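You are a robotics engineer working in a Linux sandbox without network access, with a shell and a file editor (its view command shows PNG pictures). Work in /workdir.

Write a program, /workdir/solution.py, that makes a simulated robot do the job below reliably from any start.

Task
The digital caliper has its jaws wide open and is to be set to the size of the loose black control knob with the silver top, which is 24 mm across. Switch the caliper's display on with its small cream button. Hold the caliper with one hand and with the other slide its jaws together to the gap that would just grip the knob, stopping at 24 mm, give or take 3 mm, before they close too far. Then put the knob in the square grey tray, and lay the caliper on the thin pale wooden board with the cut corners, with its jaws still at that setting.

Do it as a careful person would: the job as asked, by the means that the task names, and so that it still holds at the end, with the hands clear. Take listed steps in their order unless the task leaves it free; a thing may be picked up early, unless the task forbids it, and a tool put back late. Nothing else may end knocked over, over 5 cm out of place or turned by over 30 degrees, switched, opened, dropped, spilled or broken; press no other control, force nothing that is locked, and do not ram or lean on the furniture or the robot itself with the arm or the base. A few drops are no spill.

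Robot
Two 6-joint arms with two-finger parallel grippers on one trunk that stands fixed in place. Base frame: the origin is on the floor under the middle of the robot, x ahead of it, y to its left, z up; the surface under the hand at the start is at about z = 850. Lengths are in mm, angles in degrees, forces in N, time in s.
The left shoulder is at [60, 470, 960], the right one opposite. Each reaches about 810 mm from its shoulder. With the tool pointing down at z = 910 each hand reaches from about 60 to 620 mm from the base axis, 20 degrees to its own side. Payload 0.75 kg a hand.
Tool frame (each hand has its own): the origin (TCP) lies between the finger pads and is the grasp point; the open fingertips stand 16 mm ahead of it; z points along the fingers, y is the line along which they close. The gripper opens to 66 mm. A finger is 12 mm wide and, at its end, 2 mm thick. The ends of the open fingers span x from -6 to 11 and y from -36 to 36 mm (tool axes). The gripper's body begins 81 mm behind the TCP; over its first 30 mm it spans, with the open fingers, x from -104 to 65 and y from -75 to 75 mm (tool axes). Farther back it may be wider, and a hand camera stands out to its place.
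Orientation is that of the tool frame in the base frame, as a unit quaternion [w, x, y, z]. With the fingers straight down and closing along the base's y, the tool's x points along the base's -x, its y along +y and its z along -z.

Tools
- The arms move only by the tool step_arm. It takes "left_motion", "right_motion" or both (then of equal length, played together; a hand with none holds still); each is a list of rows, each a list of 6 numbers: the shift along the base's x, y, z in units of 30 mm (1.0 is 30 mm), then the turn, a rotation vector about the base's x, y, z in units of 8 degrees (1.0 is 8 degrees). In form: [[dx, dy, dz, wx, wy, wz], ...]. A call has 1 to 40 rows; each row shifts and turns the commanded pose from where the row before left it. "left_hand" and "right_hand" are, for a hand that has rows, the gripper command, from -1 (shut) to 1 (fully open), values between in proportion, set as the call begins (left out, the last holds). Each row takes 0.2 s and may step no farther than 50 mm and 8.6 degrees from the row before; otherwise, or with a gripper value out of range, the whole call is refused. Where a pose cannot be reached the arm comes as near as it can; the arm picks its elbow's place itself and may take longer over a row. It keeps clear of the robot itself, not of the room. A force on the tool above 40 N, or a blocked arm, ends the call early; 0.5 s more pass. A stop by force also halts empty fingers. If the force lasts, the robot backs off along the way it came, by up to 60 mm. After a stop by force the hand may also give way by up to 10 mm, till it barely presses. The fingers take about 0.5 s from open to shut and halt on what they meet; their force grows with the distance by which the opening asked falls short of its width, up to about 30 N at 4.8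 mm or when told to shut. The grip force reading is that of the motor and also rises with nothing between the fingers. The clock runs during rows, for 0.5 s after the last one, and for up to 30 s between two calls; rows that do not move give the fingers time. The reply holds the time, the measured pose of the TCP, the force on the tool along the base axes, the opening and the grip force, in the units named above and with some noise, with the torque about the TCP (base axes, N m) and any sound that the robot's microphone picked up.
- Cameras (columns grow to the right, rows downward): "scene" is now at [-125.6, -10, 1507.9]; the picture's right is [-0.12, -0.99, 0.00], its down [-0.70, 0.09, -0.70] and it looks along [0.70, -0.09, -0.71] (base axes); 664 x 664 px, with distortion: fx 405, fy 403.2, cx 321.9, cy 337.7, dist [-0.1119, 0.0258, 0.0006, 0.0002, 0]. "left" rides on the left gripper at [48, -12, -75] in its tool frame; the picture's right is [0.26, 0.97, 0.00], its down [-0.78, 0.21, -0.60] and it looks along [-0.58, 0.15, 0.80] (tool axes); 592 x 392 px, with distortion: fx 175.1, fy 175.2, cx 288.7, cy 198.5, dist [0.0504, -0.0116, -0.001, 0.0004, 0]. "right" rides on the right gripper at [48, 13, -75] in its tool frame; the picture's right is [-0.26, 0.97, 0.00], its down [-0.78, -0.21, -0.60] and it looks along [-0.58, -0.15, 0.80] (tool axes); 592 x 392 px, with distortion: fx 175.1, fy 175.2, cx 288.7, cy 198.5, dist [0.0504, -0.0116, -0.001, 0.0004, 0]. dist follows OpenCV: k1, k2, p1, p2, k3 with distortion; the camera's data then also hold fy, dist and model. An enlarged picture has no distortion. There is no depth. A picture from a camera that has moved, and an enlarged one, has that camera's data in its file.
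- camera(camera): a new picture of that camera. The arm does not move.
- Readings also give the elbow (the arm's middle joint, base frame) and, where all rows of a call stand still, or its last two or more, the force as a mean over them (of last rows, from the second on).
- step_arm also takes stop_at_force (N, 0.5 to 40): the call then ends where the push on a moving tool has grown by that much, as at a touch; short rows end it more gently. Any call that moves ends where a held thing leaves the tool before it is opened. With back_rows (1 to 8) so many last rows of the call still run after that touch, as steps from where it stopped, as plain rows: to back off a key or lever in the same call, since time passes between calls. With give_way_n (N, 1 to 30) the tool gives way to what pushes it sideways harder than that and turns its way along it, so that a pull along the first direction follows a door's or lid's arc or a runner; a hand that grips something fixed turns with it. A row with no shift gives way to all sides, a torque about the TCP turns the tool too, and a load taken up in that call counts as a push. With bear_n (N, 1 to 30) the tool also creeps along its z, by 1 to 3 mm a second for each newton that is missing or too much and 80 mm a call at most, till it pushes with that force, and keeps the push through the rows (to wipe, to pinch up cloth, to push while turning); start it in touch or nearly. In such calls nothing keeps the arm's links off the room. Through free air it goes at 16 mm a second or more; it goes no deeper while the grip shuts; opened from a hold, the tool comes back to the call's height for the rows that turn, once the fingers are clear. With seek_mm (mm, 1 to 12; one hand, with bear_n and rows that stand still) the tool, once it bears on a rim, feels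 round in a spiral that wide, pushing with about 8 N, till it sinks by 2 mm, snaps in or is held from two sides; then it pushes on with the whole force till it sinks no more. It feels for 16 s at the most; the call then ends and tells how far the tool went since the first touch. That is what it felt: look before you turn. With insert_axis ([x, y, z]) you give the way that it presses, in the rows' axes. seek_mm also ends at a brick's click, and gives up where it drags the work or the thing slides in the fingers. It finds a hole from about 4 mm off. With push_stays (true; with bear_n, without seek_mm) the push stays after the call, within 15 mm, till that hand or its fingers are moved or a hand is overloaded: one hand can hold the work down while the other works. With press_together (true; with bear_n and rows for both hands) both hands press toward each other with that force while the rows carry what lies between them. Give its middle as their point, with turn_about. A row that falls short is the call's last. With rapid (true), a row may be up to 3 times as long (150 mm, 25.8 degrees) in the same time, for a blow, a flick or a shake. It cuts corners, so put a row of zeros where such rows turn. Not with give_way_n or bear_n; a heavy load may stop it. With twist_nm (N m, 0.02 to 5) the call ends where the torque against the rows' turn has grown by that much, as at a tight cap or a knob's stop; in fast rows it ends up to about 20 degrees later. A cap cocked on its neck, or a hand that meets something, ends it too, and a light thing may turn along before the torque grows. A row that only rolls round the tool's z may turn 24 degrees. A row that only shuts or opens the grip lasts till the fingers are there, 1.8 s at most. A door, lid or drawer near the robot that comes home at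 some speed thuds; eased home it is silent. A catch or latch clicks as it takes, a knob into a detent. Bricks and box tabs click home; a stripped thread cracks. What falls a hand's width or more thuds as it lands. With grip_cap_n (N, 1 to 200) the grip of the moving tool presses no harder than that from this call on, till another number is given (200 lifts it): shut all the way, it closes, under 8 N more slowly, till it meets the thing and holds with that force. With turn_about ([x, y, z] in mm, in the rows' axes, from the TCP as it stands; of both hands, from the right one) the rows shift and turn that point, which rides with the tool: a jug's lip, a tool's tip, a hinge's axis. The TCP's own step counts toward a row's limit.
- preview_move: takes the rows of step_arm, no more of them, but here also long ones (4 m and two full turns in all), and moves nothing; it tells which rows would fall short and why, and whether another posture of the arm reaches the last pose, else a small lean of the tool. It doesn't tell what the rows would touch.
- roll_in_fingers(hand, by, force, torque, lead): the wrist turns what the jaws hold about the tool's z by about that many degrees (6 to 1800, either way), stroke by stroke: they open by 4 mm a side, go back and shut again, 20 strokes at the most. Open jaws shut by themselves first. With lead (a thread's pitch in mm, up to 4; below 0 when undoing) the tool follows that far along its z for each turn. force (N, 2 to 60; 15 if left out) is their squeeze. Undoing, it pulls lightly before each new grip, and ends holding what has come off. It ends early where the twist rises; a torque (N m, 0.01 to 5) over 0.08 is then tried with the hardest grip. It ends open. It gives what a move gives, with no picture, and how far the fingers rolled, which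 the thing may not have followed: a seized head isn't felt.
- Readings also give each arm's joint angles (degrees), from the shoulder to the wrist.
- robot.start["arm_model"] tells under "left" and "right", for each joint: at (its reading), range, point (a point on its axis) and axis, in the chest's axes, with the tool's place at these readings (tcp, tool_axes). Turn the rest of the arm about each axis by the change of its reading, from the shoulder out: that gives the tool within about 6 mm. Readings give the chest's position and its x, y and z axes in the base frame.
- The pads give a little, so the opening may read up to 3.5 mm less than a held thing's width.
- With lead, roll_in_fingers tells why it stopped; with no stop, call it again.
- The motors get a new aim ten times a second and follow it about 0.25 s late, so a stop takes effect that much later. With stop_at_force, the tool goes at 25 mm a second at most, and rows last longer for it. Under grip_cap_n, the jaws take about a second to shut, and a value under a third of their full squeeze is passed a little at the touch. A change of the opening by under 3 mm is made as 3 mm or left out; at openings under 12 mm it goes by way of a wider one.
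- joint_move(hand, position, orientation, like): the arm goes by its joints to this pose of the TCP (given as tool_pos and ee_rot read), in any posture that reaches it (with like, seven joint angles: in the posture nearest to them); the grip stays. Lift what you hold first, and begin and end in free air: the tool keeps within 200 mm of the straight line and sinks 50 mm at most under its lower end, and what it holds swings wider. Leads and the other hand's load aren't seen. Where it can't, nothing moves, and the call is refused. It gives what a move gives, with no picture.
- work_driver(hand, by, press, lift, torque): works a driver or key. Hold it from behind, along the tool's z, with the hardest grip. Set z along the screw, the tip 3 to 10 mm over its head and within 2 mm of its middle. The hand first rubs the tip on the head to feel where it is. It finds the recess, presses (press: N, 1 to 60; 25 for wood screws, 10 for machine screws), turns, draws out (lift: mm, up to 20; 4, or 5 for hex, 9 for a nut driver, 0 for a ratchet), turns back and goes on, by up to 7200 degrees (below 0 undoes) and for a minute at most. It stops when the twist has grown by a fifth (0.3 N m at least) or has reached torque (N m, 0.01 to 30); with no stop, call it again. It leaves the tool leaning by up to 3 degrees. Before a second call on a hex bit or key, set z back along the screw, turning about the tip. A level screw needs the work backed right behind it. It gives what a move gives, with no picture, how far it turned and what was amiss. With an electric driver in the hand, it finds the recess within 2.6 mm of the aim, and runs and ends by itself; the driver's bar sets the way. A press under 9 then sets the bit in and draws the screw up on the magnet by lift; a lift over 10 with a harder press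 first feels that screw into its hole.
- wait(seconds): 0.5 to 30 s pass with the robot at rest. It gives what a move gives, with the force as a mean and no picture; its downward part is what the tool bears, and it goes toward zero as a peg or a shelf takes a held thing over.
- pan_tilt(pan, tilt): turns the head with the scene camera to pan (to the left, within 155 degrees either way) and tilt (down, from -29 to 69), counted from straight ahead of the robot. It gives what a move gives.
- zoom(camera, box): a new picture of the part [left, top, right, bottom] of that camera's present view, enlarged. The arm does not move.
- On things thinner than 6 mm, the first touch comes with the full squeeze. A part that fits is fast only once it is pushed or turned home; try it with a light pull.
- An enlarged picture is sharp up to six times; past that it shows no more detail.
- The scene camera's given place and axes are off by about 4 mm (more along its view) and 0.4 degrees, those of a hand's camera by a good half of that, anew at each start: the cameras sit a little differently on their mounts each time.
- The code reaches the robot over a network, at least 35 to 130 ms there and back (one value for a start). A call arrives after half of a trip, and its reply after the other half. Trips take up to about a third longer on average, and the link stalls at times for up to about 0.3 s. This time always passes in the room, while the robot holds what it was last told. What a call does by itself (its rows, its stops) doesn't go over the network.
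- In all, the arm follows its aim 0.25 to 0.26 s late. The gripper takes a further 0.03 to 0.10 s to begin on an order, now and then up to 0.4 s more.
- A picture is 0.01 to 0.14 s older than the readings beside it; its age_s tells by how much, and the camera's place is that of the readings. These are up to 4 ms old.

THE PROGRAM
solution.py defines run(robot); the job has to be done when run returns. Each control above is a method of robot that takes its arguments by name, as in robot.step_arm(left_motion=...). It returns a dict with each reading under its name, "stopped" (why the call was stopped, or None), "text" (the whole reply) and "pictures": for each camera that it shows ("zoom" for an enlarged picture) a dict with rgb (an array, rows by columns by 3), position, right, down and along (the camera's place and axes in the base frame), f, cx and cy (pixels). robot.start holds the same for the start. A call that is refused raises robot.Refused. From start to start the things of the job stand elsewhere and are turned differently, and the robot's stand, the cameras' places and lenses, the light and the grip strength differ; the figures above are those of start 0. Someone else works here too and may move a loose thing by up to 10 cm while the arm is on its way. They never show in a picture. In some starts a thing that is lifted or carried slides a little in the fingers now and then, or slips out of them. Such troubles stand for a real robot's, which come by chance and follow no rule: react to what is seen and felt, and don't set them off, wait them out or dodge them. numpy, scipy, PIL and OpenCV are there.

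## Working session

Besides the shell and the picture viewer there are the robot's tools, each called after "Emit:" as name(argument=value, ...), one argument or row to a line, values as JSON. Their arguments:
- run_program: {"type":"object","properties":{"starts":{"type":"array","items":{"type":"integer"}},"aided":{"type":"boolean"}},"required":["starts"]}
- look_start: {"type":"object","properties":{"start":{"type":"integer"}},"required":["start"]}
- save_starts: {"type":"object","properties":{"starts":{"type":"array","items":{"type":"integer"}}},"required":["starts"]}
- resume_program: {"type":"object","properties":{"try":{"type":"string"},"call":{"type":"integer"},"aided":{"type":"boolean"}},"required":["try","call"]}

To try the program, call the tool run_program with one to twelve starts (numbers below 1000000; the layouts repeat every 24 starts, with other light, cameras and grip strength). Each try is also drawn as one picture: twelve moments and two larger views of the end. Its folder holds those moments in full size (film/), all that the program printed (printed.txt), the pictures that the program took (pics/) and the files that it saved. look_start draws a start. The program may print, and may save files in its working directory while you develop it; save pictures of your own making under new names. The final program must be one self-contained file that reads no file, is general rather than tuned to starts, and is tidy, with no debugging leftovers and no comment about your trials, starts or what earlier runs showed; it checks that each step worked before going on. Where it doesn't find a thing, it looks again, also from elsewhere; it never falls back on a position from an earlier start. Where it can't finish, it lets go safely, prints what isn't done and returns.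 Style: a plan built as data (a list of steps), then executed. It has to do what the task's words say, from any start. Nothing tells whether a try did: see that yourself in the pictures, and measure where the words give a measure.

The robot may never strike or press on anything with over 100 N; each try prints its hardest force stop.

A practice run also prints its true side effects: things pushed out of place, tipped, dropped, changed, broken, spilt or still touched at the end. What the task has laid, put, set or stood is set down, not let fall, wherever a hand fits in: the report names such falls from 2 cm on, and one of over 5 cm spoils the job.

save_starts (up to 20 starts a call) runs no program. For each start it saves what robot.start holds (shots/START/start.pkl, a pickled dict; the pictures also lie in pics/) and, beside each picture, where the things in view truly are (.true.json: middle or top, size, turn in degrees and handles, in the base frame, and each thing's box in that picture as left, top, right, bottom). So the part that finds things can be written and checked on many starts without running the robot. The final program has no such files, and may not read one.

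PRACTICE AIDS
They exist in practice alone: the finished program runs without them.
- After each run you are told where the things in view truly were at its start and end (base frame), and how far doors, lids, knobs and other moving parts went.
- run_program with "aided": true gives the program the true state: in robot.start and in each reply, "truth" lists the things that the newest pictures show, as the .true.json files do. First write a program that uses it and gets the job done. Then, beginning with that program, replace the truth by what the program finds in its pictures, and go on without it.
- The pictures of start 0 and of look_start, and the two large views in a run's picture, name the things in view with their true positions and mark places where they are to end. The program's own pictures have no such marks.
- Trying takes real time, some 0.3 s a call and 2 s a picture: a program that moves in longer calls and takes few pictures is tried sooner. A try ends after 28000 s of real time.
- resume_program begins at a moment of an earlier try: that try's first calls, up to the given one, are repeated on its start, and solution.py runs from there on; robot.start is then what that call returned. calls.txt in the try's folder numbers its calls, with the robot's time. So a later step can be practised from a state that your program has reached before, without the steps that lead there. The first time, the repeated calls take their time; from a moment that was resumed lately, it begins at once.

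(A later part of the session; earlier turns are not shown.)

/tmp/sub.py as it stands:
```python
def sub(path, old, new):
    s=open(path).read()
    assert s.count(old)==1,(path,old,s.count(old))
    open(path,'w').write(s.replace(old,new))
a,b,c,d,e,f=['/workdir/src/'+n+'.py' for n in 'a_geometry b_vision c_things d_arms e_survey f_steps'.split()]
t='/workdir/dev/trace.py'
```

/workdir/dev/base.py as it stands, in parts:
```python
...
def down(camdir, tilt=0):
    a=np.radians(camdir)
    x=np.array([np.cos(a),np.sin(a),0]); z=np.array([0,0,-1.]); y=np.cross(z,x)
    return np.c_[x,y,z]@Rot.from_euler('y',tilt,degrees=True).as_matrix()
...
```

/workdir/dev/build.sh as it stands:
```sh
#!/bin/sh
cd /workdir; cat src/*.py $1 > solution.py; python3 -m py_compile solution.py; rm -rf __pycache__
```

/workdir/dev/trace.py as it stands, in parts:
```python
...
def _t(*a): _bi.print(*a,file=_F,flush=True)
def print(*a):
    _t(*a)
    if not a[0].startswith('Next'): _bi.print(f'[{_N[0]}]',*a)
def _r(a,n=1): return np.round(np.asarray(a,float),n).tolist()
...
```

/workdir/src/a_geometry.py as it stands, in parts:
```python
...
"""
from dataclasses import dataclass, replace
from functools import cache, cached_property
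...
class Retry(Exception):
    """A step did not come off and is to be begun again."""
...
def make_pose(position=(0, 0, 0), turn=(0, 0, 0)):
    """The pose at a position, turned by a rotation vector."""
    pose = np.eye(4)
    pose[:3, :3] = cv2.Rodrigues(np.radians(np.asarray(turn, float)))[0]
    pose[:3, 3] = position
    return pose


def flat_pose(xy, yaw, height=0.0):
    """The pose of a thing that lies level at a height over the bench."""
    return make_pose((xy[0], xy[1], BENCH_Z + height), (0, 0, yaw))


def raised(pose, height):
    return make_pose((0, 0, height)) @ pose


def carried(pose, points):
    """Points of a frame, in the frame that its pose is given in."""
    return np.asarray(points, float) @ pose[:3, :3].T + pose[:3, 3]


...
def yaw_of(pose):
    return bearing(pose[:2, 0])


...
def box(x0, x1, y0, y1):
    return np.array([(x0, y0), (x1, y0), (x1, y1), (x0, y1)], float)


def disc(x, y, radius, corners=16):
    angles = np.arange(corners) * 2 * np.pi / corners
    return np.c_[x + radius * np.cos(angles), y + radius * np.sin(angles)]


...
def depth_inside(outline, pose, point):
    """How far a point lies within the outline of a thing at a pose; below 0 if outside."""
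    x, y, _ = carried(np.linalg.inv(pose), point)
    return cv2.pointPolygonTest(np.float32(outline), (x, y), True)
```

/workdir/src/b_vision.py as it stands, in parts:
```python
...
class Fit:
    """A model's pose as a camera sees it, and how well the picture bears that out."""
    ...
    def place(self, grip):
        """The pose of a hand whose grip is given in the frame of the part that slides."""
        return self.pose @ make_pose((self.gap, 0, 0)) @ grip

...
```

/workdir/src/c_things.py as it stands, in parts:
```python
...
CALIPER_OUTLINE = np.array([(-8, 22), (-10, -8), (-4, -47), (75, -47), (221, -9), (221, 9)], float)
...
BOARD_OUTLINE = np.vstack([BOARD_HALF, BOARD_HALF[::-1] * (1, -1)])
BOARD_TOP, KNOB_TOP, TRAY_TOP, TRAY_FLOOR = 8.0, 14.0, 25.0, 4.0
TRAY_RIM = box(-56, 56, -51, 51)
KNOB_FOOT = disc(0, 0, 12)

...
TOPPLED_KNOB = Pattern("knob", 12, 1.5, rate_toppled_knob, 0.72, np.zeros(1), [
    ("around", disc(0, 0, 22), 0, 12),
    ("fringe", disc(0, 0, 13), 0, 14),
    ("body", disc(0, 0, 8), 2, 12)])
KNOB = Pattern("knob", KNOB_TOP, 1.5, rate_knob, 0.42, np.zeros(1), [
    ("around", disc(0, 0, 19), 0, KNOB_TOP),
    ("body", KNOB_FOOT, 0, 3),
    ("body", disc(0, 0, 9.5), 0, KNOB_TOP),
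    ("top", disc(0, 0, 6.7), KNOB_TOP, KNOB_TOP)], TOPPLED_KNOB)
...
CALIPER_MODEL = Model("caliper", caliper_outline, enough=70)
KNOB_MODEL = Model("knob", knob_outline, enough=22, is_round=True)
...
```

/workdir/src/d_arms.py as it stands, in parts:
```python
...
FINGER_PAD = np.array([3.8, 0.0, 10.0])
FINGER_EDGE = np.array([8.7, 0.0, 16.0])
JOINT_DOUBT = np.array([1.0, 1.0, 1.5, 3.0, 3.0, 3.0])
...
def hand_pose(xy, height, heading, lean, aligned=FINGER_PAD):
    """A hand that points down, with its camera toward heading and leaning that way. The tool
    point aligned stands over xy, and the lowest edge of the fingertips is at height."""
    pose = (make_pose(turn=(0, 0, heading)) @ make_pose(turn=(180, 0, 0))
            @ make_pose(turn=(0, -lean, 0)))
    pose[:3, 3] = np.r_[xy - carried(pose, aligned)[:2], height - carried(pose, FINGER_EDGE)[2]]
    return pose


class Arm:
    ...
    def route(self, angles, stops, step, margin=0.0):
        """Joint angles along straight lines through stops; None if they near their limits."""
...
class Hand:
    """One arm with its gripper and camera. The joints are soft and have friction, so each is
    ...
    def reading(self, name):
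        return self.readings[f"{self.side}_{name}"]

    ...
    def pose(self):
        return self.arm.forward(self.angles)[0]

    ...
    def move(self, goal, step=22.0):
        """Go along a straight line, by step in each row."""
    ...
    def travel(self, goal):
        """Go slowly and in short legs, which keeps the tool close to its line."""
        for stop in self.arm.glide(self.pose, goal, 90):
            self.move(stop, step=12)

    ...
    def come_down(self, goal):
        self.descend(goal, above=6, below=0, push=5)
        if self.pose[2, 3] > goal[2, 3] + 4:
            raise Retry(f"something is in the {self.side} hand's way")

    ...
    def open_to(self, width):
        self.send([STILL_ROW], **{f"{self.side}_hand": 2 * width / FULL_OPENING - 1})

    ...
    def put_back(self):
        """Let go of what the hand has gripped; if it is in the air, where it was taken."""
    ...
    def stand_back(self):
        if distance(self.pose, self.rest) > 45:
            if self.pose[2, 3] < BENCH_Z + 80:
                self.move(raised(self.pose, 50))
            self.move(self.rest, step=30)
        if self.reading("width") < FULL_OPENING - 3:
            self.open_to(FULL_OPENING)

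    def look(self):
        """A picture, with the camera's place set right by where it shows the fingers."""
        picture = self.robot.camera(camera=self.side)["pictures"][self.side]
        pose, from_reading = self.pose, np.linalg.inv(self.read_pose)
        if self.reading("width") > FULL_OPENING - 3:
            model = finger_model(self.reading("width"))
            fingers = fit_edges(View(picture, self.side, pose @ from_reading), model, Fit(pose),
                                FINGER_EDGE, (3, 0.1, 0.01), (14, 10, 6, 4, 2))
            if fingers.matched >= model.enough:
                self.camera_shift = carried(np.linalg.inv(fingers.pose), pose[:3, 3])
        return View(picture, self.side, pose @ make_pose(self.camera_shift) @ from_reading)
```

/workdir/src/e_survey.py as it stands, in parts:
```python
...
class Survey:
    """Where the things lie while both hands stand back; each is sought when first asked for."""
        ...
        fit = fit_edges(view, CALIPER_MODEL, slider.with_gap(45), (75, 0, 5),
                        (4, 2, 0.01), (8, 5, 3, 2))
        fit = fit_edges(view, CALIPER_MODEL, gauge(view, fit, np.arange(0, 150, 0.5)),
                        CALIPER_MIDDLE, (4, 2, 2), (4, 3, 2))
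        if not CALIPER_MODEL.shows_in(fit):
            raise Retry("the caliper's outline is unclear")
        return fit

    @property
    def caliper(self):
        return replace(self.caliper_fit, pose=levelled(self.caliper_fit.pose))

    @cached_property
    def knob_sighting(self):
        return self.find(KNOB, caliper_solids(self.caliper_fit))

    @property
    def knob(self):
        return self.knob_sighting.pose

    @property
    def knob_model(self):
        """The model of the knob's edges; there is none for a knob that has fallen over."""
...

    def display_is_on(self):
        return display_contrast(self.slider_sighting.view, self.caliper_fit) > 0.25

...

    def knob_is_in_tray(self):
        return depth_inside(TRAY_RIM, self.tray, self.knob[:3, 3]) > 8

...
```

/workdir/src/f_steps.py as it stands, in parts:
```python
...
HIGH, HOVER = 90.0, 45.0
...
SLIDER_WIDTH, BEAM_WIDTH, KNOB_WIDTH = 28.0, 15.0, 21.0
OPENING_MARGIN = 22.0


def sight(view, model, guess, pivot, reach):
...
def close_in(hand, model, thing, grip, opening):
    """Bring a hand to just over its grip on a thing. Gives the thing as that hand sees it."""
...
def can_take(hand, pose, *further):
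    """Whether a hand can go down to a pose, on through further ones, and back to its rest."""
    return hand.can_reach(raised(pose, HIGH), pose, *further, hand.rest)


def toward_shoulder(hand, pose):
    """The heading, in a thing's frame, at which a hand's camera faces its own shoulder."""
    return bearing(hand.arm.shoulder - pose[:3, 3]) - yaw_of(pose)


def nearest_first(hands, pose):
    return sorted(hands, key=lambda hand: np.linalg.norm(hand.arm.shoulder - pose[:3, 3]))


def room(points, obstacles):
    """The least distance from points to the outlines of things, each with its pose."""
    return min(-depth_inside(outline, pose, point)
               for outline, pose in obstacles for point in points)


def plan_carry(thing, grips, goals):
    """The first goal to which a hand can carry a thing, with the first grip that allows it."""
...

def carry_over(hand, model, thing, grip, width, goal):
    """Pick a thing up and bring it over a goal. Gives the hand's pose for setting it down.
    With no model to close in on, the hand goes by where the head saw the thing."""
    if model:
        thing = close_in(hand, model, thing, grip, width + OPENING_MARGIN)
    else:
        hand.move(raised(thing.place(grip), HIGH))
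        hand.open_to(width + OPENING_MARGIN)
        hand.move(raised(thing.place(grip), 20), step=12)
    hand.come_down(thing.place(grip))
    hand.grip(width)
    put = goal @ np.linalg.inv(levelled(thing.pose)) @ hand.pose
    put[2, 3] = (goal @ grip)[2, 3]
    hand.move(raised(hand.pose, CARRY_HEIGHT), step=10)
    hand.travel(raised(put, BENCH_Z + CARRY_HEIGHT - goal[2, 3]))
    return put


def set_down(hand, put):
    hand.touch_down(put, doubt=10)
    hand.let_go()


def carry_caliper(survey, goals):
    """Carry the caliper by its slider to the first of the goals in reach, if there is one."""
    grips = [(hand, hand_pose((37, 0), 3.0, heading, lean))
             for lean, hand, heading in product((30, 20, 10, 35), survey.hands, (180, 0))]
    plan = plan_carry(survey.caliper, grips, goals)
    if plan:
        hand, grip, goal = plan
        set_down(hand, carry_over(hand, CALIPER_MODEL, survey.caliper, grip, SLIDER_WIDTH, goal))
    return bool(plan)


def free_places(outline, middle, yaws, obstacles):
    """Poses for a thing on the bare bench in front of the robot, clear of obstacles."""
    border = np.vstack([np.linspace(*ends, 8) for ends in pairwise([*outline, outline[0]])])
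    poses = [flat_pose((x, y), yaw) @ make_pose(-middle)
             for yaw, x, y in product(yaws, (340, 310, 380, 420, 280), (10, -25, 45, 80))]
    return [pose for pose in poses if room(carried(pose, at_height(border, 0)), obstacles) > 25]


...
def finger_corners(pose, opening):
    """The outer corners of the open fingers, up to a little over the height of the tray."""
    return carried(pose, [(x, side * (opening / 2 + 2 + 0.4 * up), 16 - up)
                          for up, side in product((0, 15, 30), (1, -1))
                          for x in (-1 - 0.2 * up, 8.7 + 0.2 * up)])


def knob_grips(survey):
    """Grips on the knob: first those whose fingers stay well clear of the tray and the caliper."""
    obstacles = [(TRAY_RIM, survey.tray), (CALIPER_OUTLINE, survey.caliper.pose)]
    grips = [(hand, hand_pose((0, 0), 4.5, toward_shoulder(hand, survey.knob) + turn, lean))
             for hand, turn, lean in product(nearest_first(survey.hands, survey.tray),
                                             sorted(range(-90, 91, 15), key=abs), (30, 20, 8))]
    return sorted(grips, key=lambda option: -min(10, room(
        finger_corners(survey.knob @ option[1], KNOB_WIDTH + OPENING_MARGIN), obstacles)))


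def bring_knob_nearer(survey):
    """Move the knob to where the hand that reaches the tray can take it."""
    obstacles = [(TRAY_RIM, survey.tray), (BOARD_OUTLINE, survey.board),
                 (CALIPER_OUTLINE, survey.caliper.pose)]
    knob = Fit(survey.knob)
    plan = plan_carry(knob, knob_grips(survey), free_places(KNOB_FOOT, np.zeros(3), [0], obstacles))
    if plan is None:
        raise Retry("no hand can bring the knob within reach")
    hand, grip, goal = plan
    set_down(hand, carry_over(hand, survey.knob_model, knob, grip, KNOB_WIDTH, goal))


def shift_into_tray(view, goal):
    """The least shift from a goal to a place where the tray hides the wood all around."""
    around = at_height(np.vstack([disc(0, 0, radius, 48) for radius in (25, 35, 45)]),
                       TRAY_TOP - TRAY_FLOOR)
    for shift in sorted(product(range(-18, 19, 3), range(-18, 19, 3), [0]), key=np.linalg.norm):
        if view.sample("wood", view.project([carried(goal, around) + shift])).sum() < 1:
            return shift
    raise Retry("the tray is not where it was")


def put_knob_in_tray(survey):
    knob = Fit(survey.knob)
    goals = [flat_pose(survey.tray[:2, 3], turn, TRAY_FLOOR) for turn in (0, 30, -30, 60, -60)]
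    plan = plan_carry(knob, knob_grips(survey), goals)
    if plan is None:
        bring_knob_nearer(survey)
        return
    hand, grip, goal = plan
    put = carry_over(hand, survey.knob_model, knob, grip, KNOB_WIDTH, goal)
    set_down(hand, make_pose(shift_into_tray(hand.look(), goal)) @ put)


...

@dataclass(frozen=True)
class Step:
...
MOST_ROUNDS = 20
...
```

View /tmp/m.png

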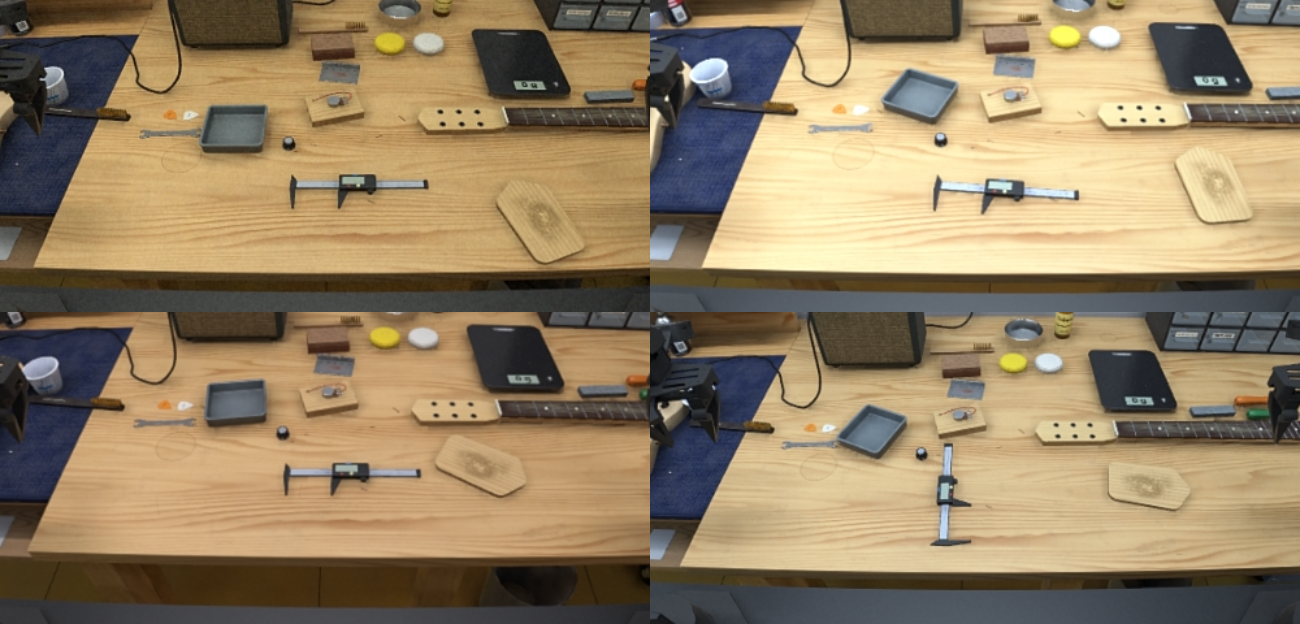

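```bash
cd /workdir; cp -r src /tmp/src_v4; python3 - <<'E'
exec(open('/tmp/sub.py').read())
sub(d,'FINGER_EDGE = np.array([8.7, 0.0, 16.0])','FINGER_EDGES = np.array([(8.7, 0.0, 16.0), (-1.0, 0.0, 16.0)])')
sub(d,'''    pose[:3, 3] = np.r_[xy - carried(pose, aligned)[:2], height - carried(pose, FINGER_EDGE)[2]]
''','''    pose[:3, 3] = np.r_[xy - carried(pose, aligned)[:2],
                        height - carried(pose, FINGER_EDGES)[:, 2].min()]
''')
sub(d,'FINGER_EDGE, (3, 0.1, 0.01)','FINGER_EDGES[0], (3, 0.1, 0.01)')

sub(e,'''    @property
    def knob_model(self):
        """The model of the knob's edges; there is none for a knob that has fallen over."""
        return KNOB_MODEL if self.knob_sighting.pattern is KNOB else None

''','')
sub(e,'''    def knob_is_in_tray(self):''','''    def knob_is_upright(self):
        return self.knob_sighting.pattern is KNOB

    def knob_is_in_tray(self):''')
sub(e,'''    def display_is_on(self):''','''    @property
    def outlines(self):
        """Each thing's outline with its pose."""
        return {"caliper": (CALIPER_OUTLINE, self.caliper.pose), "knob": (KNOB_FOOT, self.knob),
                "tray": (TRAY_RIM, self.tray), "board": (BOARD_OUTLINE, self.board)}

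    def display_is_on(self):''') if 0 else None

sub(f,'''def carry_over(hand, model, thing, grip, width, goal):
    """Pick a thing up and bring it over a goal. Gives the hand's pose for setting it down.
    With no model to close in on, the hand goes by where the head saw the thing."""
    if model:
        thing = close_in(hand, model, thing, grip, width + OPENING_MARGIN)
    else:
        hand.move(raised(thing.place(grip), HIGH))
        hand.open_to(width + OPENING_MARGIN)
        hand.move(raised(thing.place(grip), 20), step=12)
''','''def carry_over(hand, thing, grip, width, goal):
    """Pick a thing up and bring it over a goal. Gives the hand's pose for setting it down."""
''')
sub(f,'''        set_down(hand, carry_over(hand, CALIPER_MODEL, survey.caliper, grip, SLIDER_WIDTH, goal))
''','''        caliper = close_in(hand, CALIPER_MODEL, survey.caliper, grip, SLIDER_WIDTH + OPENING_MARGIN)
        set_down(hand, carry_over(hand, caliper, grip, SLIDER_WIDTH, goal))
''')
sub(f,'(340, 310, 380, 420, 280), (10, -25, 45, 80))]','(340, 310, 380, 420, 280), (10, -25, 45, 80, 160, 220))]')
s=open(f).read()
i=s.index('def knob_grips'); j=s.index('def shift_into_tray')
s=s[:i]+'''def finger_room(survey, knob, grip):
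    """How far the open fingers stay from the tray's walls and the caliper, at a grip on a knob."""
    corners = finger_corners(knob @ grip, KNOB_OPENING)
    if depth_inside(TRAY_RIM, survey.tray, knob[:3, 3]) > 0:
        return min(depth_inside(TRAY_RIM, survey.tray, corner) for corner in corners) - TRAY_WALL
    return room(corners, [(TRAY_RIM, survey.tray), (CALIPER_OUTLINE, survey.caliper.pose)])


def knob_grips(survey):
    """Grips on the knob, first those that leave the fingers enough room."""
    grips = [(hand, hand_pose((0, 0), 4.5, toward_shoulder(hand, survey.knob) + turn, lean))
             for hand, turn, lean in product(nearest_first(survey.hands, survey.tray),
                                             sorted(range(-90, 91, 15), key=abs), (30, 20, 8))]
    return sorted(grips, key=lambda option: -min(10, finger_room(survey, survey.knob, option[1])))


def close_in_on_knob(survey, hand, grip):
    """As close_in; a toppled knob has no known edges, so the hand seeks its pattern instead."""
    if survey.knob_is_upright():
        return close_in(hand, KNOB_MODEL, Fit(survey.knob), grip, KNOB_OPENING)
    hand.move(raised(survey.knob @ grip, HIGH))
    hand.move(raised(survey.knob @ grip, HOVER), step=12)
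    rating, xy, _ = search(hand.look(), TOPPLED_KNOB, survey.knob[:2, 3], 24, 0.75)[0]
    if rating < TOPPLED_KNOB.enough / 2:
        raise Retry("the knob is not where it was")
    knob = Fit(flat_pose(xy, yaw_of(survey.knob)))
    hand.open_to(KNOB_OPENING)
    hand.move(raised(knob.place(grip), 19), step=8)
    return knob


def bring_knob_nearer(survey):
    """Move the knob to the bare bench in front of the robot, where the hands have room for it."""
    obstacles = [(TRAY_RIM, survey.tray), (BOARD_OUTLINE, survey.board),
                 (CALIPER_OUTLINE, survey.caliper.pose)]
    goals = free_places(disc(0, 0, 45), np.zeros(3), [0], obstacles)
    plan = plan_carry(Fit(survey.knob), knob_grips(survey), goals)
    if plan is None:
        raise Retry("no hand can bring the knob within reach")
    hand, grip, goal = plan
    set_down(hand, carry_over(hand, close_in_on_knob(survey, hand, grip), grip, KNOB_WIDTH, goal))


def stand_knob_up(survey):
    """Tip a toppled knob by leaning the hand over with it: from its top it comes on to its flank,
    and from there on to its foot. Gripped by its two ends it would only roll, so it is turned."""
    for hand in nearest_first(survey.hands, survey.knob):
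        heading = toward_shoulder(hand, survey.knob)
        take, tipped, turned = (hand_pose((0, 0), 3.0, heading + turn, lean)
                                for turn, lean in ((90, -28), (90, 40), (0, 10)))
        if (not survey.knob_is_in_tray()
                and min(finger_room(survey, survey.knob, grip) for grip in (take, tipped)) > 20
                and can_take(hand, *(survey.knob @ grip for grip in (take, tipped, turned)))):
            knob = close_in_on_knob(survey, hand, take)
            hand.come_down(knob.place(take))
            hand.grip(KNOB_WIDTH)
            put = knob.place(tipped if hand.reading("width") > KNOB_TOP + 3 else turned)
            hand.move(raised(hand.pose, 22), step=8)
            hand.travel(raised(put, 22))
            set_down(hand, put)
            return
    bring_knob_nearer(survey)


'''+s[j:]
open(f,'w').write(s)
sub(f,'''    knob = Fit(survey.knob)
    goals = [flat_pose''','''    goals = [flat_pose''')
sub(f,'''    plan = plan_carry(knob, knob_grips(survey), goals)
    if plan is None:
        bring''','''    plan = plan_carry(Fit(survey.knob), knob_grips(survey), goals)
    if plan is None:
        bring''')
sub(f,'put = carry_over(hand, survey.knob_model, knob, grip, KNOB_WIDTH, goal)','put = carry_over(hand, close_in_on_knob(survey, hand, grip), grip, KNOB_WIDTH, goal)')
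sub(f,'''OPENING_MARGIN = 22.0
''','''OPENING_MARGIN = 22.0
KNOB_OPENING = KNOB_WIDTH + OPENING_MARGIN
''')
sub(c,'''TRAY_RIM = box(-56, 56, -51, 51)
''','''TRAY_RIM, TRAY_WALL = box(-56, 56, -51, 51), 5.0
''')
s=open(f).read()
i=s.index('@dataclass(frozen=True)')
s=s[:i]+'''MOST_ROUNDS = 26


@dataclass(frozen=True)
class Step:
    task: str
    act: Callable
    is_done: Callable
    most_tries: int = MOST_ROUNDS


PLAN = [
    Step("switch the caliper's display on", switch_display_on, Survey.display_is_on),
    Step("slide the jaws to the knob's size", set_jaws, Survey.jaws_are_set),
    Step("stand the knob up if it has toppled", stand_knob_up, Survey.knob_is_upright, 8),
    Step("put the knob in the tray", put_knob_in_tray, Survey.knob_is_in_tray),
    Step("lay the caliper on the board", lay_caliper_on_board, Survey.caliper_is_on_board),
]


def clear_hands(hands):
    """Set down what the hands hold, and take them out of the way."""
    for hand in hands:
        if hand.gripped_at is not None:
            hand.put_back()
    for hand in hands:
        hand.stand_back()


def run(robot):
    """In each round, look at the bench anew and do the first step that doesn't hold yet.
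    The last rounds begin nothing new, so that the hands end empty and clear."""
    readings = dict(robot.start)
    hands = [Hand(robot, readings, side) for side in ("left", "right")]
    robot.pan_tilt(pan=0, tilt=48)
    not_done, tries, last_seen = PLAN, Counter(), {}
    for rounds_left in reversed(range(MOST_ROUNDS)):
        try:
            clear_hands(hands)
            survey = Survey(robot, hands, last_seen)
            to_do = dropwhile(lambda step: tries[step] >= step.most_tries or step.is_done(survey),
                              PLAN)
            step = next(to_do, None)
            if step is None or rounds_left < 2:
                not_done = [step for step in PLAN if not step.is_done(survey)]
                break
            not_done = [step, *to_do]
            print(f"Next: {step.task}.")
            tries[step] += 1
            step.act(survey)
        except (Retry, robot.Refused) as trouble:
            print(f"Beginning again: {trouble}.")
    if not_done:
        print(f"Not done: {'; '.join(step.task for step in not_done)}.")
    else:
        print("The job is done.")
'''
open(f,'w').write(s)
sub(a,'from dataclasses import','from collections import Counter\nfrom dataclasses import')
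E
python3 dev/t_plan.py > /tmp/plan_after.txt; diff <(awk '{NF--};1' /tmp/plan_before.txt) <(awk '{NF--};1' /tmp/plan_after.txt)
cat > dev/drop.py <<'E'
# ---- development: drop the knob once, tilted
_dropped=[]
_co=carry_over
def carry_over(hand, *a):
    put=_co(hand,*a)
    if a[-2]!=KNOB_WIDTH or _dropped: return put
    _dropped.append(1)
    mode=int(hand.robot.start['left_tool_pos'][0]*10)%4
    back=hand.gripped_at[:3,3]-hand.pose[:3,3]; back[2]=0
    share=(0,0.5,1.0,0.0)[mode]
    if mode==1: share=53/np.linalg.norm(back)
    _bi.print('drop mode',mode)
    before=hand.pose
    g=make_pose(back*share)@hand.pose
    if mode!=1:
        for turn in ((0,65,0),(60,0,0),(-60,0,0),(0,-35,0))[mode//3:]:
            if hand.arm.route(hand.angles,[raised(g,10)@make_pose(turn=turn)],80,15) is not None: g=raised(g,10)@make_pose(turn=turn); break
    hand.move(g,step=10)
    hand.open_to(40)
    hand.move(raised(before,20),step=10)
    hand.gripped_at=None
    raise Retry('dropped on purpose')
PLAN=PLAN[2:4]; MOST_ROUNDS=14
_se2=search
def search(view,p,centre,reach,step,*a,**k):
    o=_se2(view,p,centre,reach,step,*a,**k)
    if reach is 24: _t('    hand rating',round(o[0][0],2),_r(o[0][1]-centre))
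    return o
E
sed -i 's/reach is 24/np.ndim(reach)==0 and reach==24/' dev/drop.py; dev/build.sh "dev/trace.py dev/drop.py"; awk 'length>100 {print FILENAME": "FNR": "length}' src/*.py
```

```text
(no output)
```

Emit:
run_program(
  starts=[24,34,18,13,5,8],
  aided=true,
)

```text
start 24: the program ran to its end; ended at 255 s after 157 calls; force stops 0; side effects: none; picture: runs/024_start24/film.png
truly, at the start (base frame, mm): digital caliper middle [347.0, -24.0, 853.0], turned -90.0 degrees; caliper slider middle [359.0, -20.0, 857.0], slid to 70.0 (shut 0.0, open 149.0); spare control knob middle [450.0, 100.0, 857.0], turned -90.0 degrees; grey tray top [480.0, 200.0, 854.0], turned -90.0 degrees; maple cover blank middle [291.0, -307.0, 854.0], turned 19.0 degrees; grey tray middle [480.0, 200.0, 862.0], turned -90.0 degrees; soldering jig middle [540.0, 20.0, 864.0], turned -75.0 degrees; pot nut spanner middle [480.0, 325.0, 851.0], turned -88.0 degrees; white guitar pick middle [528.0, 295.0, 851.0], turned -86.0 degrees; orange guitar pick middle [528.0, 335.0, 851.0], turned -122.0 degrees
truly, at the end (base frame, mm): caliper power button middle [350.0, -22.0, 864.0], slid to -0.0 (shut 0.0, open 1.0); digital caliper middle [347.0, -24.0, 853.0], turned -90.0 degrees; caliper slider middle [359.0, -20.0, 857.0], slid to 70.0 (shut 0.0, open 149.0); spare control knob middle [477.0, 197.0, 861.0], turned 8.0 degrees; grey tray top [480.0, 201.0, 854.0], turned -90.0 degrees; maple cover blank middle [291.0, -307.0, 854.0], turned 19.0 degrees; spare guitar neck middle [505.0, -453.0, 863.0], turned -90.0 degrees; pot nut spanner middle [480.0, 325.0, 851.0], turned -88.0 degrees; brass wire brush middle [532.0, 519.0, 862.0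], turned -98.0 degrees; orange guitar pick middle [528.0, 335.0, 851.0], turned -122.0 degrees; white guitar pick middle [528.0, 295.0, 851.0], turned -86.0 degrees; kitchen scale tare button middle [594.0, -425.0, 869.0], slid to -0.0 (shut 0.0, open 2.0); long fret stone middle [575.0, -535.0, 856.0], turned -86.0 degrees; grey tray middle [480.0, 201.0, 862.0], turned -90.0 degrees; yoghurt cup middle [584.0, 594.0, 877.0], turned -160.0 degrees; plastic template middle [309.0, 660.0, 731.0], turned -90.0 degrees
truly, parts that move: caliper slider slides from 0 (shut) to 149 (open) mm: 70 at the start, 70 to 70 on the way, 70 at the end; kitchen scale tare button slides from 0 (shut) to 2 (open) mm: -0 at the start, -0 to -0 on the way, -0 at the end; caliper power button slides from 0 (shut) to 1 (open) mm: -0 at the start, -0 to -0 on the way, -0 at the end; amplifier volume knob turns from 0 (shut) to 300 (open) degrees: 0 at the start, 0 to 0 on the way, 0 at the end
drop mode 0
[23] Beginning again: dropped on purpose.
[157] The job is done.
calls 157 real 242

start 34: the program ran to its end; ended at 77 s after 45 calls; force stops 0; side effects: spare control knob was let fall 3 cm into its place; picture: runs/024_start34/film.png
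truly, at the start (base frame, mm): digital caliper middle [348.0, 26.0, 853.0], turned -90.0 degrees; caliper slider middle [359.0, 30.0, 857.0], slid to 70.0 (shut 0.0, open 149.0); spare control knob middle [450.0, 150.0, 857.0], turned -90.0 degrees; grey tray top [475.0, 244.0, 854.0], turned 156.0 degrees; maple cover blank middle [341.0, -201.0, 854.0], turned 8.0 degrees; grey tray middle [475.0, 244.0, 862.0], turned 156.0 degrees; pot nut spanner middle [480.0, 375.0, 851.0], turned -88.0 degrees; soldering jig middle [540.0, 70.0, 864.0], turned -75.0 degrees; white guitar pick middle [528.0, 345.0, 851.0], turned -85.0 degrees; orange guitar pick middle [528.0, 385.0, 851.0], turned -121.0 degrees
truly, at the end (base frame, mm): digital caliper middle [348.0, 26.0, 853.0], turned -90.0 degrees; caliper slider middle [359.0, 30.0, 857.0], slid to 70.0 (shut 0.0, open 149.0); spare control knob middle [499.0, 201.0, 861.0], turned -103.0 degrees; grey tray top [475.0, 244.0, 854.0], turned 156.0 degrees; maple cover blank middle [341.0, -201.0, 854.0], turned 8.0 degrees; pot nut spanner middle [480.0, 375.0, 851.0], turned -88.0 degrees; spare guitar neck middle [505.0, -403.0, 863.0], turned -90.0 degrees; orange guitar pick middle [528.0, 385.0, 851.0], turned -121.0 degrees; white guitar pick middle [528.0, 345.0, 851.0], turned -85.0 degrees; brass wire brush middle [532.0, 569.0, 862.0], turned -97.0 degrees; grey tray middle [475.0, 244.0, 862.0], turned 156.0 degrees; long fret stone middle [575.0, -485.0, 856.0], turned -86.0 degrees; kitchen scale tare button middle [594.0, -375.0, 869.0], slid to -0.0 (shut 0.0, open 2.0); green screwdriver middle [568.0, -645.0, 858.0], turned -85.0 degrees; orange screwdriver middle [613.0, -635.0, 858.0], turned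 -85.0 degrees; silver jack plug middle [708.0, 374.0, 1053.0], turned -90.0 degrees
truly, parts that move: caliper slider slides from 0 (shut) to 149 (open) mm: 70 at the start, 70 to 70 on the way, 70 at the end; filter pointer knob turns from 0 (shut) to 150 (open) degrees: 135 at the start, 135 to 135 on the way, 135 at the end; amplifier volume knob turns from 0 (shut) to 300 (open) degrees: 0 at the start, 0 to 0 on the way, 0 at the end; kitchen scale tare button slides from 0 (shut) to 2 (open) mm: -0 at the start, -0 to -0 on the way, -0 at the end; caliper power button slides from 0 (shut) to 1 (open) mm: -0 at the start, -0 to -0 on the way, -0 at the end; amplifier power switch turns from -22 (shut) to 22 (open) degrees: -22 at the start, -22 to -22 on the way, -22 at the end
[10] Beginning again: the knob is not where it was.
drop mode 1
[36] Beginning again: dropped on purpose.
[45] The job is done.
calls 45 real 100

start 18: the program ran to its end; ended at 421 s after 310 calls; force stops 0; side effects: spare knob tipped; picture: runs/024_start18/film.png
truly, at the start (base frame, mm): digital caliper middle [347.0, -24.0, 853.0], turned -90.0 degrees; caliper slider middle [359.0, -20.0, 857.0], slid to 70.0 (shut 0.0, open 149.0); spare control knob middle [447.0, 81.0, 857.0], turned -137.0 degrees; grey tray top [536.0, 200.0, 854.0], turned -13.0 degrees; maple cover blank middle [317.0, -255.0, 854.0], turned -107.0 degrees; soldering jig middle [540.0, 20.0, 864.0], turned -75.0 degrees; grey tray middle [536.0, 200.0, 862.0], turned -13.0 degrees; pot nut spanner middle [480.0, 325.0, 851.0], turned -88.0 degrees; white guitar pick middle [528.0, 295.0, 851.0], turned -86.0 degrees; orange guitar pick middle [528.0, 335.0, 851.0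], turned -122.0 degrees
truly, at the end (base frame, mm): caliper power button middle [350.0, -22.0, 864.0], slid to -0.0 (shut 0.0, open 1.0); digital caliper middle [347.0, -24.0, 853.0], turned -90.0 degrees; caliper slider middle [359.0, -20.0, 857.0], slid to 70.0 (shut 0.0, open 149.0); spare control knob middle [352.0, 163.0, 860.0], turned -127.0 degrees; grey tray top [538.0, 199.0, 854.0], turned -13.0 degrees; maple cover blank middle [317.0, -255.0, 854.0], turned -107.0 degrees; spare guitar neck middle [505.0, -453.0, 863.0], turned -90.0 degrees; pot nut spanner middle [480.0, 325.0, 851.0], turned -88.0 degrees; brass wire brush middle [532.0, 519.0, 862.0], turned -98.0 degrees; orange guitar pick middle [528.0, 335.0, 851.0], turned -122.0 degrees; white guitar pick middle [528.0, 295.0, 851.0], turned -86.0 degrees; kitchen scale tare button middle [594.0, -425.0, 869.0], slid to -0.0 (shut 0.0, open 2.0); long fret stone middle [575.0, -535.0, 856.0], turned -86.0 degrees; yoghurt cup middle [584.0, 594.0, 877.0], turned -160.0 degrees; green screwdriver middle [568.0, -695.0, 858.0], turned -85.0 degrees; plastic template middle [309.0, 660.0, 731.0], turned -90.0 degrees
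truly, parts that move: caliper slider slides from 0 (shut) to 149 (open) mm: 70 at the start, 70 to 70 on the way, 70 at the end; filter pointer knob turns from 0 (shut) to 150 (open) degrees: 135 at the start, 135 to 135 on the way, 135 at the end; bass tone knob turns from 0 (shut) to 300 (open) degrees: 250 at the start, 250 to 250 on the way, 250 at the end; caliper power button slides from 0 (shut) to 1 (open) mm: -0 at the start, -0 to -0 on the way, -0 at the end; amplifier volume knob turns from 0 (shut) to 300 (open) degrees: 0 at the start, 0 to 0 on the way, 0 at the end; kitchen scale tare button slides from 0 (shut) to 2 (open) mm: -0 at the start, -0 to -0 on the way, -0 at the end
[10] Beginning again: the knob is not where it was.
drop mode 0
[34] Beginning again: dropped on purpose.
[100] Beginning again: the knob is nowhere to be seen.
[121] Beginning again: the knob is nowhere to be seen.
[142] Beginning again: the knob is nowhere to be seen.
[163] Beginning again: the knob is nowhere to be seen.
[184] Beginning again: the knob is nowhere to be seen.
[205] Beginning again: the knob is nowhere to be seen.
[226] Beginning again: the knob is nowhere to be seen.
[247] Beginning again: the knob is nowhere to be seen.
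[268] Beginning again: the knob is nowhere to be seen.
[289] Beginning again: the knob is nowhere to be seen.
[310] Beginning again: the knob is nowhere to be seen.
[310] Not done: stand the knob up if it has toppled; put the knob in the tray.
calls 310 real 495

start 13: the program ran to its end; ended at 237 s after 145 calls; force stops 0; side effects: none; picture: runs/024_start13/film.png
truly, at the start (base frame, mm): digital caliper middle [348.0, -24.0, 853.0], turned -90.0 degrees; caliper slider middle [359.0, -20.0, 857.0], slid to 70.0 (shut 0.0, open 149.0); spare control knob middle [449.0, 93.0, 857.0], turned 58.0 degrees; grey tray top [461.0, 195.0, 854.0], turned -100.0 degrees; maple cover blank middle [311.0, -246.0, 854.0], turned 154.0 degrees; grey tray middle [461.0, 195.0, 862.0], turned -100.0 degrees; pot nut spanner middle [480.0, 325.0, 851.0], turned -88.0 degrees; white guitar pick middle [528.0, 295.0, 851.0], turned -85.0 degrees; soldering jig middle [540.0, 20.0, 864.0], turned -75.0 degrees; orange guitar pick middle [528.0, 335.0, 851.0], turned -121.0 degrees; spare guitar neck middle [505.0, -453.0, 863.0], turned -90.0 degrees; amplifier volume knob middle [720.0, 278.0, 1053.0], turned to 0.0 degrees (shut 0.0, open 300.0); silver jack plug middle [708.0, 324.0, 1053.0], turned -90.0 degrees; kitchen scale tare button middle [594.0, -425.0, 869.0], slid to -0.0 (shut 0.0, open 2.0); steel bridge plate middle [645.0, 10.0, 857.0], turned -98.0 degrees
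truly, at the end (base frame, mm): digital caliper middle [348.0, -24.0, 853.0], turned -90.0 degrees; caliper slider middle [359.0, -20.0, 857.0], slid to 70.0 (shut 0.0, open 149.0); spare control knob middle [463.0, 202.0, 861.0], turned -50.0 degrees; grey tray top [461.0, 195.0, 854.0], turned -100.0 degrees; maple cover blank middle [311.0, -246.0, 854.0], turned 154.0 degrees; spare guitar neck middle [505.0, -453.0, 863.0], turned -90.0 degrees; pot nut spanner middle [480.0, 325.0, 851.0], turned -88.0 degrees; brass wire brush middle [532.0, 519.0, 862.0], turned -97.0 degrees; orange guitar pick middle [528.0, 335.0, 851.0], turned -121.0 degrees; white guitar pick middle [528.0, 295.0, 851.0], turned -85.0 degrees; kitchen scale tare button middle [594.0, -425.0, 869.0], slid to -0.0 (shut 0.0, open 2.0); long fret stone middle [575.0, -535.0, 856.0], turned -86.0 degrees; grey tray middle [461.0, 195.0, 862.0], turned -100.0 degrees; yoghurt cup middle [584.0, 595.0, 877.0], turned -160.0 degrees; green screwdriver middle [568.0, -695.0, 858.0], turned -85.0 degrees; plastic template middle [308.0, 660.0, 731.0], turned -90.0 degrees
truly, parts that move: caliper slider slides from 0 (shut) to 149 (open) mm: 70 at the start, 70 to 70 on the way, 70 at the end; amplifier volume knob turns from 0 (shut) to 300 (open) degrees: 0 at the start, 0 to 0 on the way, 0 at the end; kitchen scale tare button slides from 0 (shut) to 2 (open) mm: -0 at the start, -0 to -0 on the way, -0 at the end; filter pointer knob turns from 0 (shut) to 150 (open) degrees: 135 at the start, 135 to 135 on the way, 135 at the end; bass tone knob turns from 0 (shut) to 300 (open) degrees: 250 at the start, 250 to 250 on the way, 250 at the end; caliper power button slides from 0 (shut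) to 1 (open) mm: -0 at the start, -0 to -0 on the way, -0 at the end
drop mode 0
[25] Beginning again: dropped on purpose.
[145] The job is done.
calls 145 real 227

start 5: the program ran to its end; ended at 120 s after 66 calls; force stops 0; side effects: none; picture: runs/024_start5/film.png
truly, at the start (base frame, mm): digital caliper middle [348.0, 26.0, 853.0], turned -90.0 degrees; caliper slider middle [359.0, 30.0, 857.0], slid to 70.0 (shut 0.0, open 149.0); spare control knob middle [450.0, 150.0, 857.0], turned -90.0 degrees; grey tray top [457.0, 251.0, 854.0], turned 7.0 degrees; maple cover blank middle [327.0, -227.0, 854.0], turned 10.0 degrees; grey tray middle [457.0, 251.0, 862.0], turned 7.0 degrees; soldering jig middle [540.0, 70.0, 864.0], turned -75.0 degrees; pot nut spanner middle [480.0, 375.0, 851.0], turned -88.0 degrees; white guitar pick middle [528.0, 345.0, 851.0], turned -86.0 degrees; orange guitar pick middle [528.0, 385.0, 851.0], turned -122.0 degrees
truly, at the end (base frame, mm): caliper power button middle [350.0, 28.0, 864.0], slid to -0.0 (shut 0.0, open 1.0); digital caliper middle [348.0, 26.0, 853.0], turned -90.0 degrees; caliper slider middle [359.0, 30.0, 857.0], slid to 70.0 (shut 0.0, open 149.0); spare control knob middle [459.0, 245.0, 861.0], turned -166.0 degrees; grey tray top [457.0, 251.0, 854.0], turned 7.0 degrees; maple cover blank middle [327.0, -227.0, 854.0], turned 10.0 degrees; spare guitar neck middle [505.0, -403.0, 863.0], turned -90.0 degrees; pot nut spanner middle [480.0, 375.0, 851.0], turned -88.0 degrees; orange guitar pick middle [528.0, 385.0, 851.0], turned -122.0 degrees; grey tray middle [457.0, 251.0, 862.0], turned 7.0 degrees; white guitar pick middle [528.0, 345.0,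 851.0], turned -86.0 degrees; brass wire brush middle [532.0, 569.0, 862.0], turned -98.0 degrees; long fret stone middle [575.0, -485.0, 856.0], turned -86.0 degrees; kitchen scale tare button middle [594.0, -375.0, 869.0], slid to -0.0 (shut 0.0, open 2.0); green screwdriver middle [568.0, -645.0, 858.0], turned -85.0 degrees; orange screwdriver middle [613.0, -635.0, 858.0], turned -85.0 degrees
truly, parts that move: caliper slider slides from 0 (shut) to 149 (open) mm: 70 at the start, 70 to 70 on the way, 70 at the end; amplifier volume knob turns from 0 (shut) to 300 (open) degrees: 0 at the start, 0 to 0 on the way, 0 at the end; kitchen scale tare button slides from 0 (shut) to 2 (open) mm: -0 at the start, -0 to -0 on the way, -0 at the end; caliper power button slides from 0 (shut) to 1 (open) mm: -0 at the start, -0 to -0 on the way, -0 at the end
drop mode 2
[25] Beginning again: dropped on purpose.
[66] The job is done.
calls 66 real 124

start 8: the program ran to its end; ended at 64 s after 29 calls; force stops 0; side effects: none; picture: runs/024_start8/film.png
truly, at the start (base frame, mm): digital caliper middle [341.0, 41.0, 853.0], turned -80.0 degrees; caliper slider middle [351.0, 46.0, 857.0], slid to 70.0 (shut 0.0, open 149.0); spare control knob middle [456.0, 140.0, 857.0], turned 48.0 degrees; grey tray top [518.0, 244.0, 854.0], turned -106.0 degrees; maple cover blank middle [287.0, -208.0, 854.0], turned 0.0 degrees; soldering jig middle [540.0, 70.0, 864.0], turned -75.0 degrees; grey tray middle [518.0, 244.0, 862.0], turned -106.0 degrees; pot nut spanner middle [480.0, 375.0, 851.0], turned -88.0 degrees; white guitar pick middle [528.0, 345.0, 851.0], turned -86.0 degrees
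truly, at the end (base frame, mm): digital caliper middle [341.0, 41.0, 853.0], turned -80.0 degrees; caliper slider middle [351.0, 46.0, 857.0], slid to 70.0 (shut 0.0, open 149.0); spare control knob middle [496.0, 235.0, 861.0], turned 14.0 degrees; grey tray top [518.0, 244.0, 854.0], turned -106.0 degrees; maple cover blank middle [287.0, -208.0, 854.0], turned 0.0 degrees; pot nut spanner middle [480.0, 375.0, 851.0], turned -88.0 degrees; spare guitar neck middle [505.0, -403.0, 863.0], turned -90.0 degrees; orange guitar pick middle [528.0, 385.0, 851.0], turned -122.0 degrees; white guitar pick middle [528.0, 345.0, 851.0], turned -86.0 degrees; brass wire brush middle [532.0, 569.0, 862.0], turned -98.0 degrees; long fret stone middle [575.0, -485.0, 856.0], turned -86.0 degrees; kitchen scale tare button middle [594.0, -375.0, 869.0], slid to -0.0 (shut 0.0, open 2.0); grey tray middle [518.0, 244.0, 862.0], turned -106.0 degrees; green screwdriver middle [568.0, -645.0, 858.0], turned -85.0 degrees; orange screwdriver middle [613.0, -635.0, 858.0], turned -85.0 degrees; silver jack plug middle [708.0, 374.0, 1053.0], turned -90.0 degrees
truly, parts that move: caliper slider slides from 0 (shut) to 149 (open) mm: 70 at the start, 70 to 70 on the way, 70 at the end; amplifier volume knob turns from 0 (shut) to 300 (open) degrees: 0 at the start, 0 to 0 on the way, 0 at the end; caliper power button slides from 0 (shut) to 1 (open) mm: -0 at the start, -0 to -0 on the way, -0 at the end; filter pointer knob turns from 0 (shut) to 150 (open) degrees: 135 at the start, 135 to 135 on the way, 135 at the end; kitchen scale tare button slides from 0 (shut) to 2 (open) mm: -0 at the start, -0 to -0 on the way, -0 at the end
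drop mode 3
[23] Beginning again: dropped on purpose.
[29] The job is done.
calls 29 real 75
```

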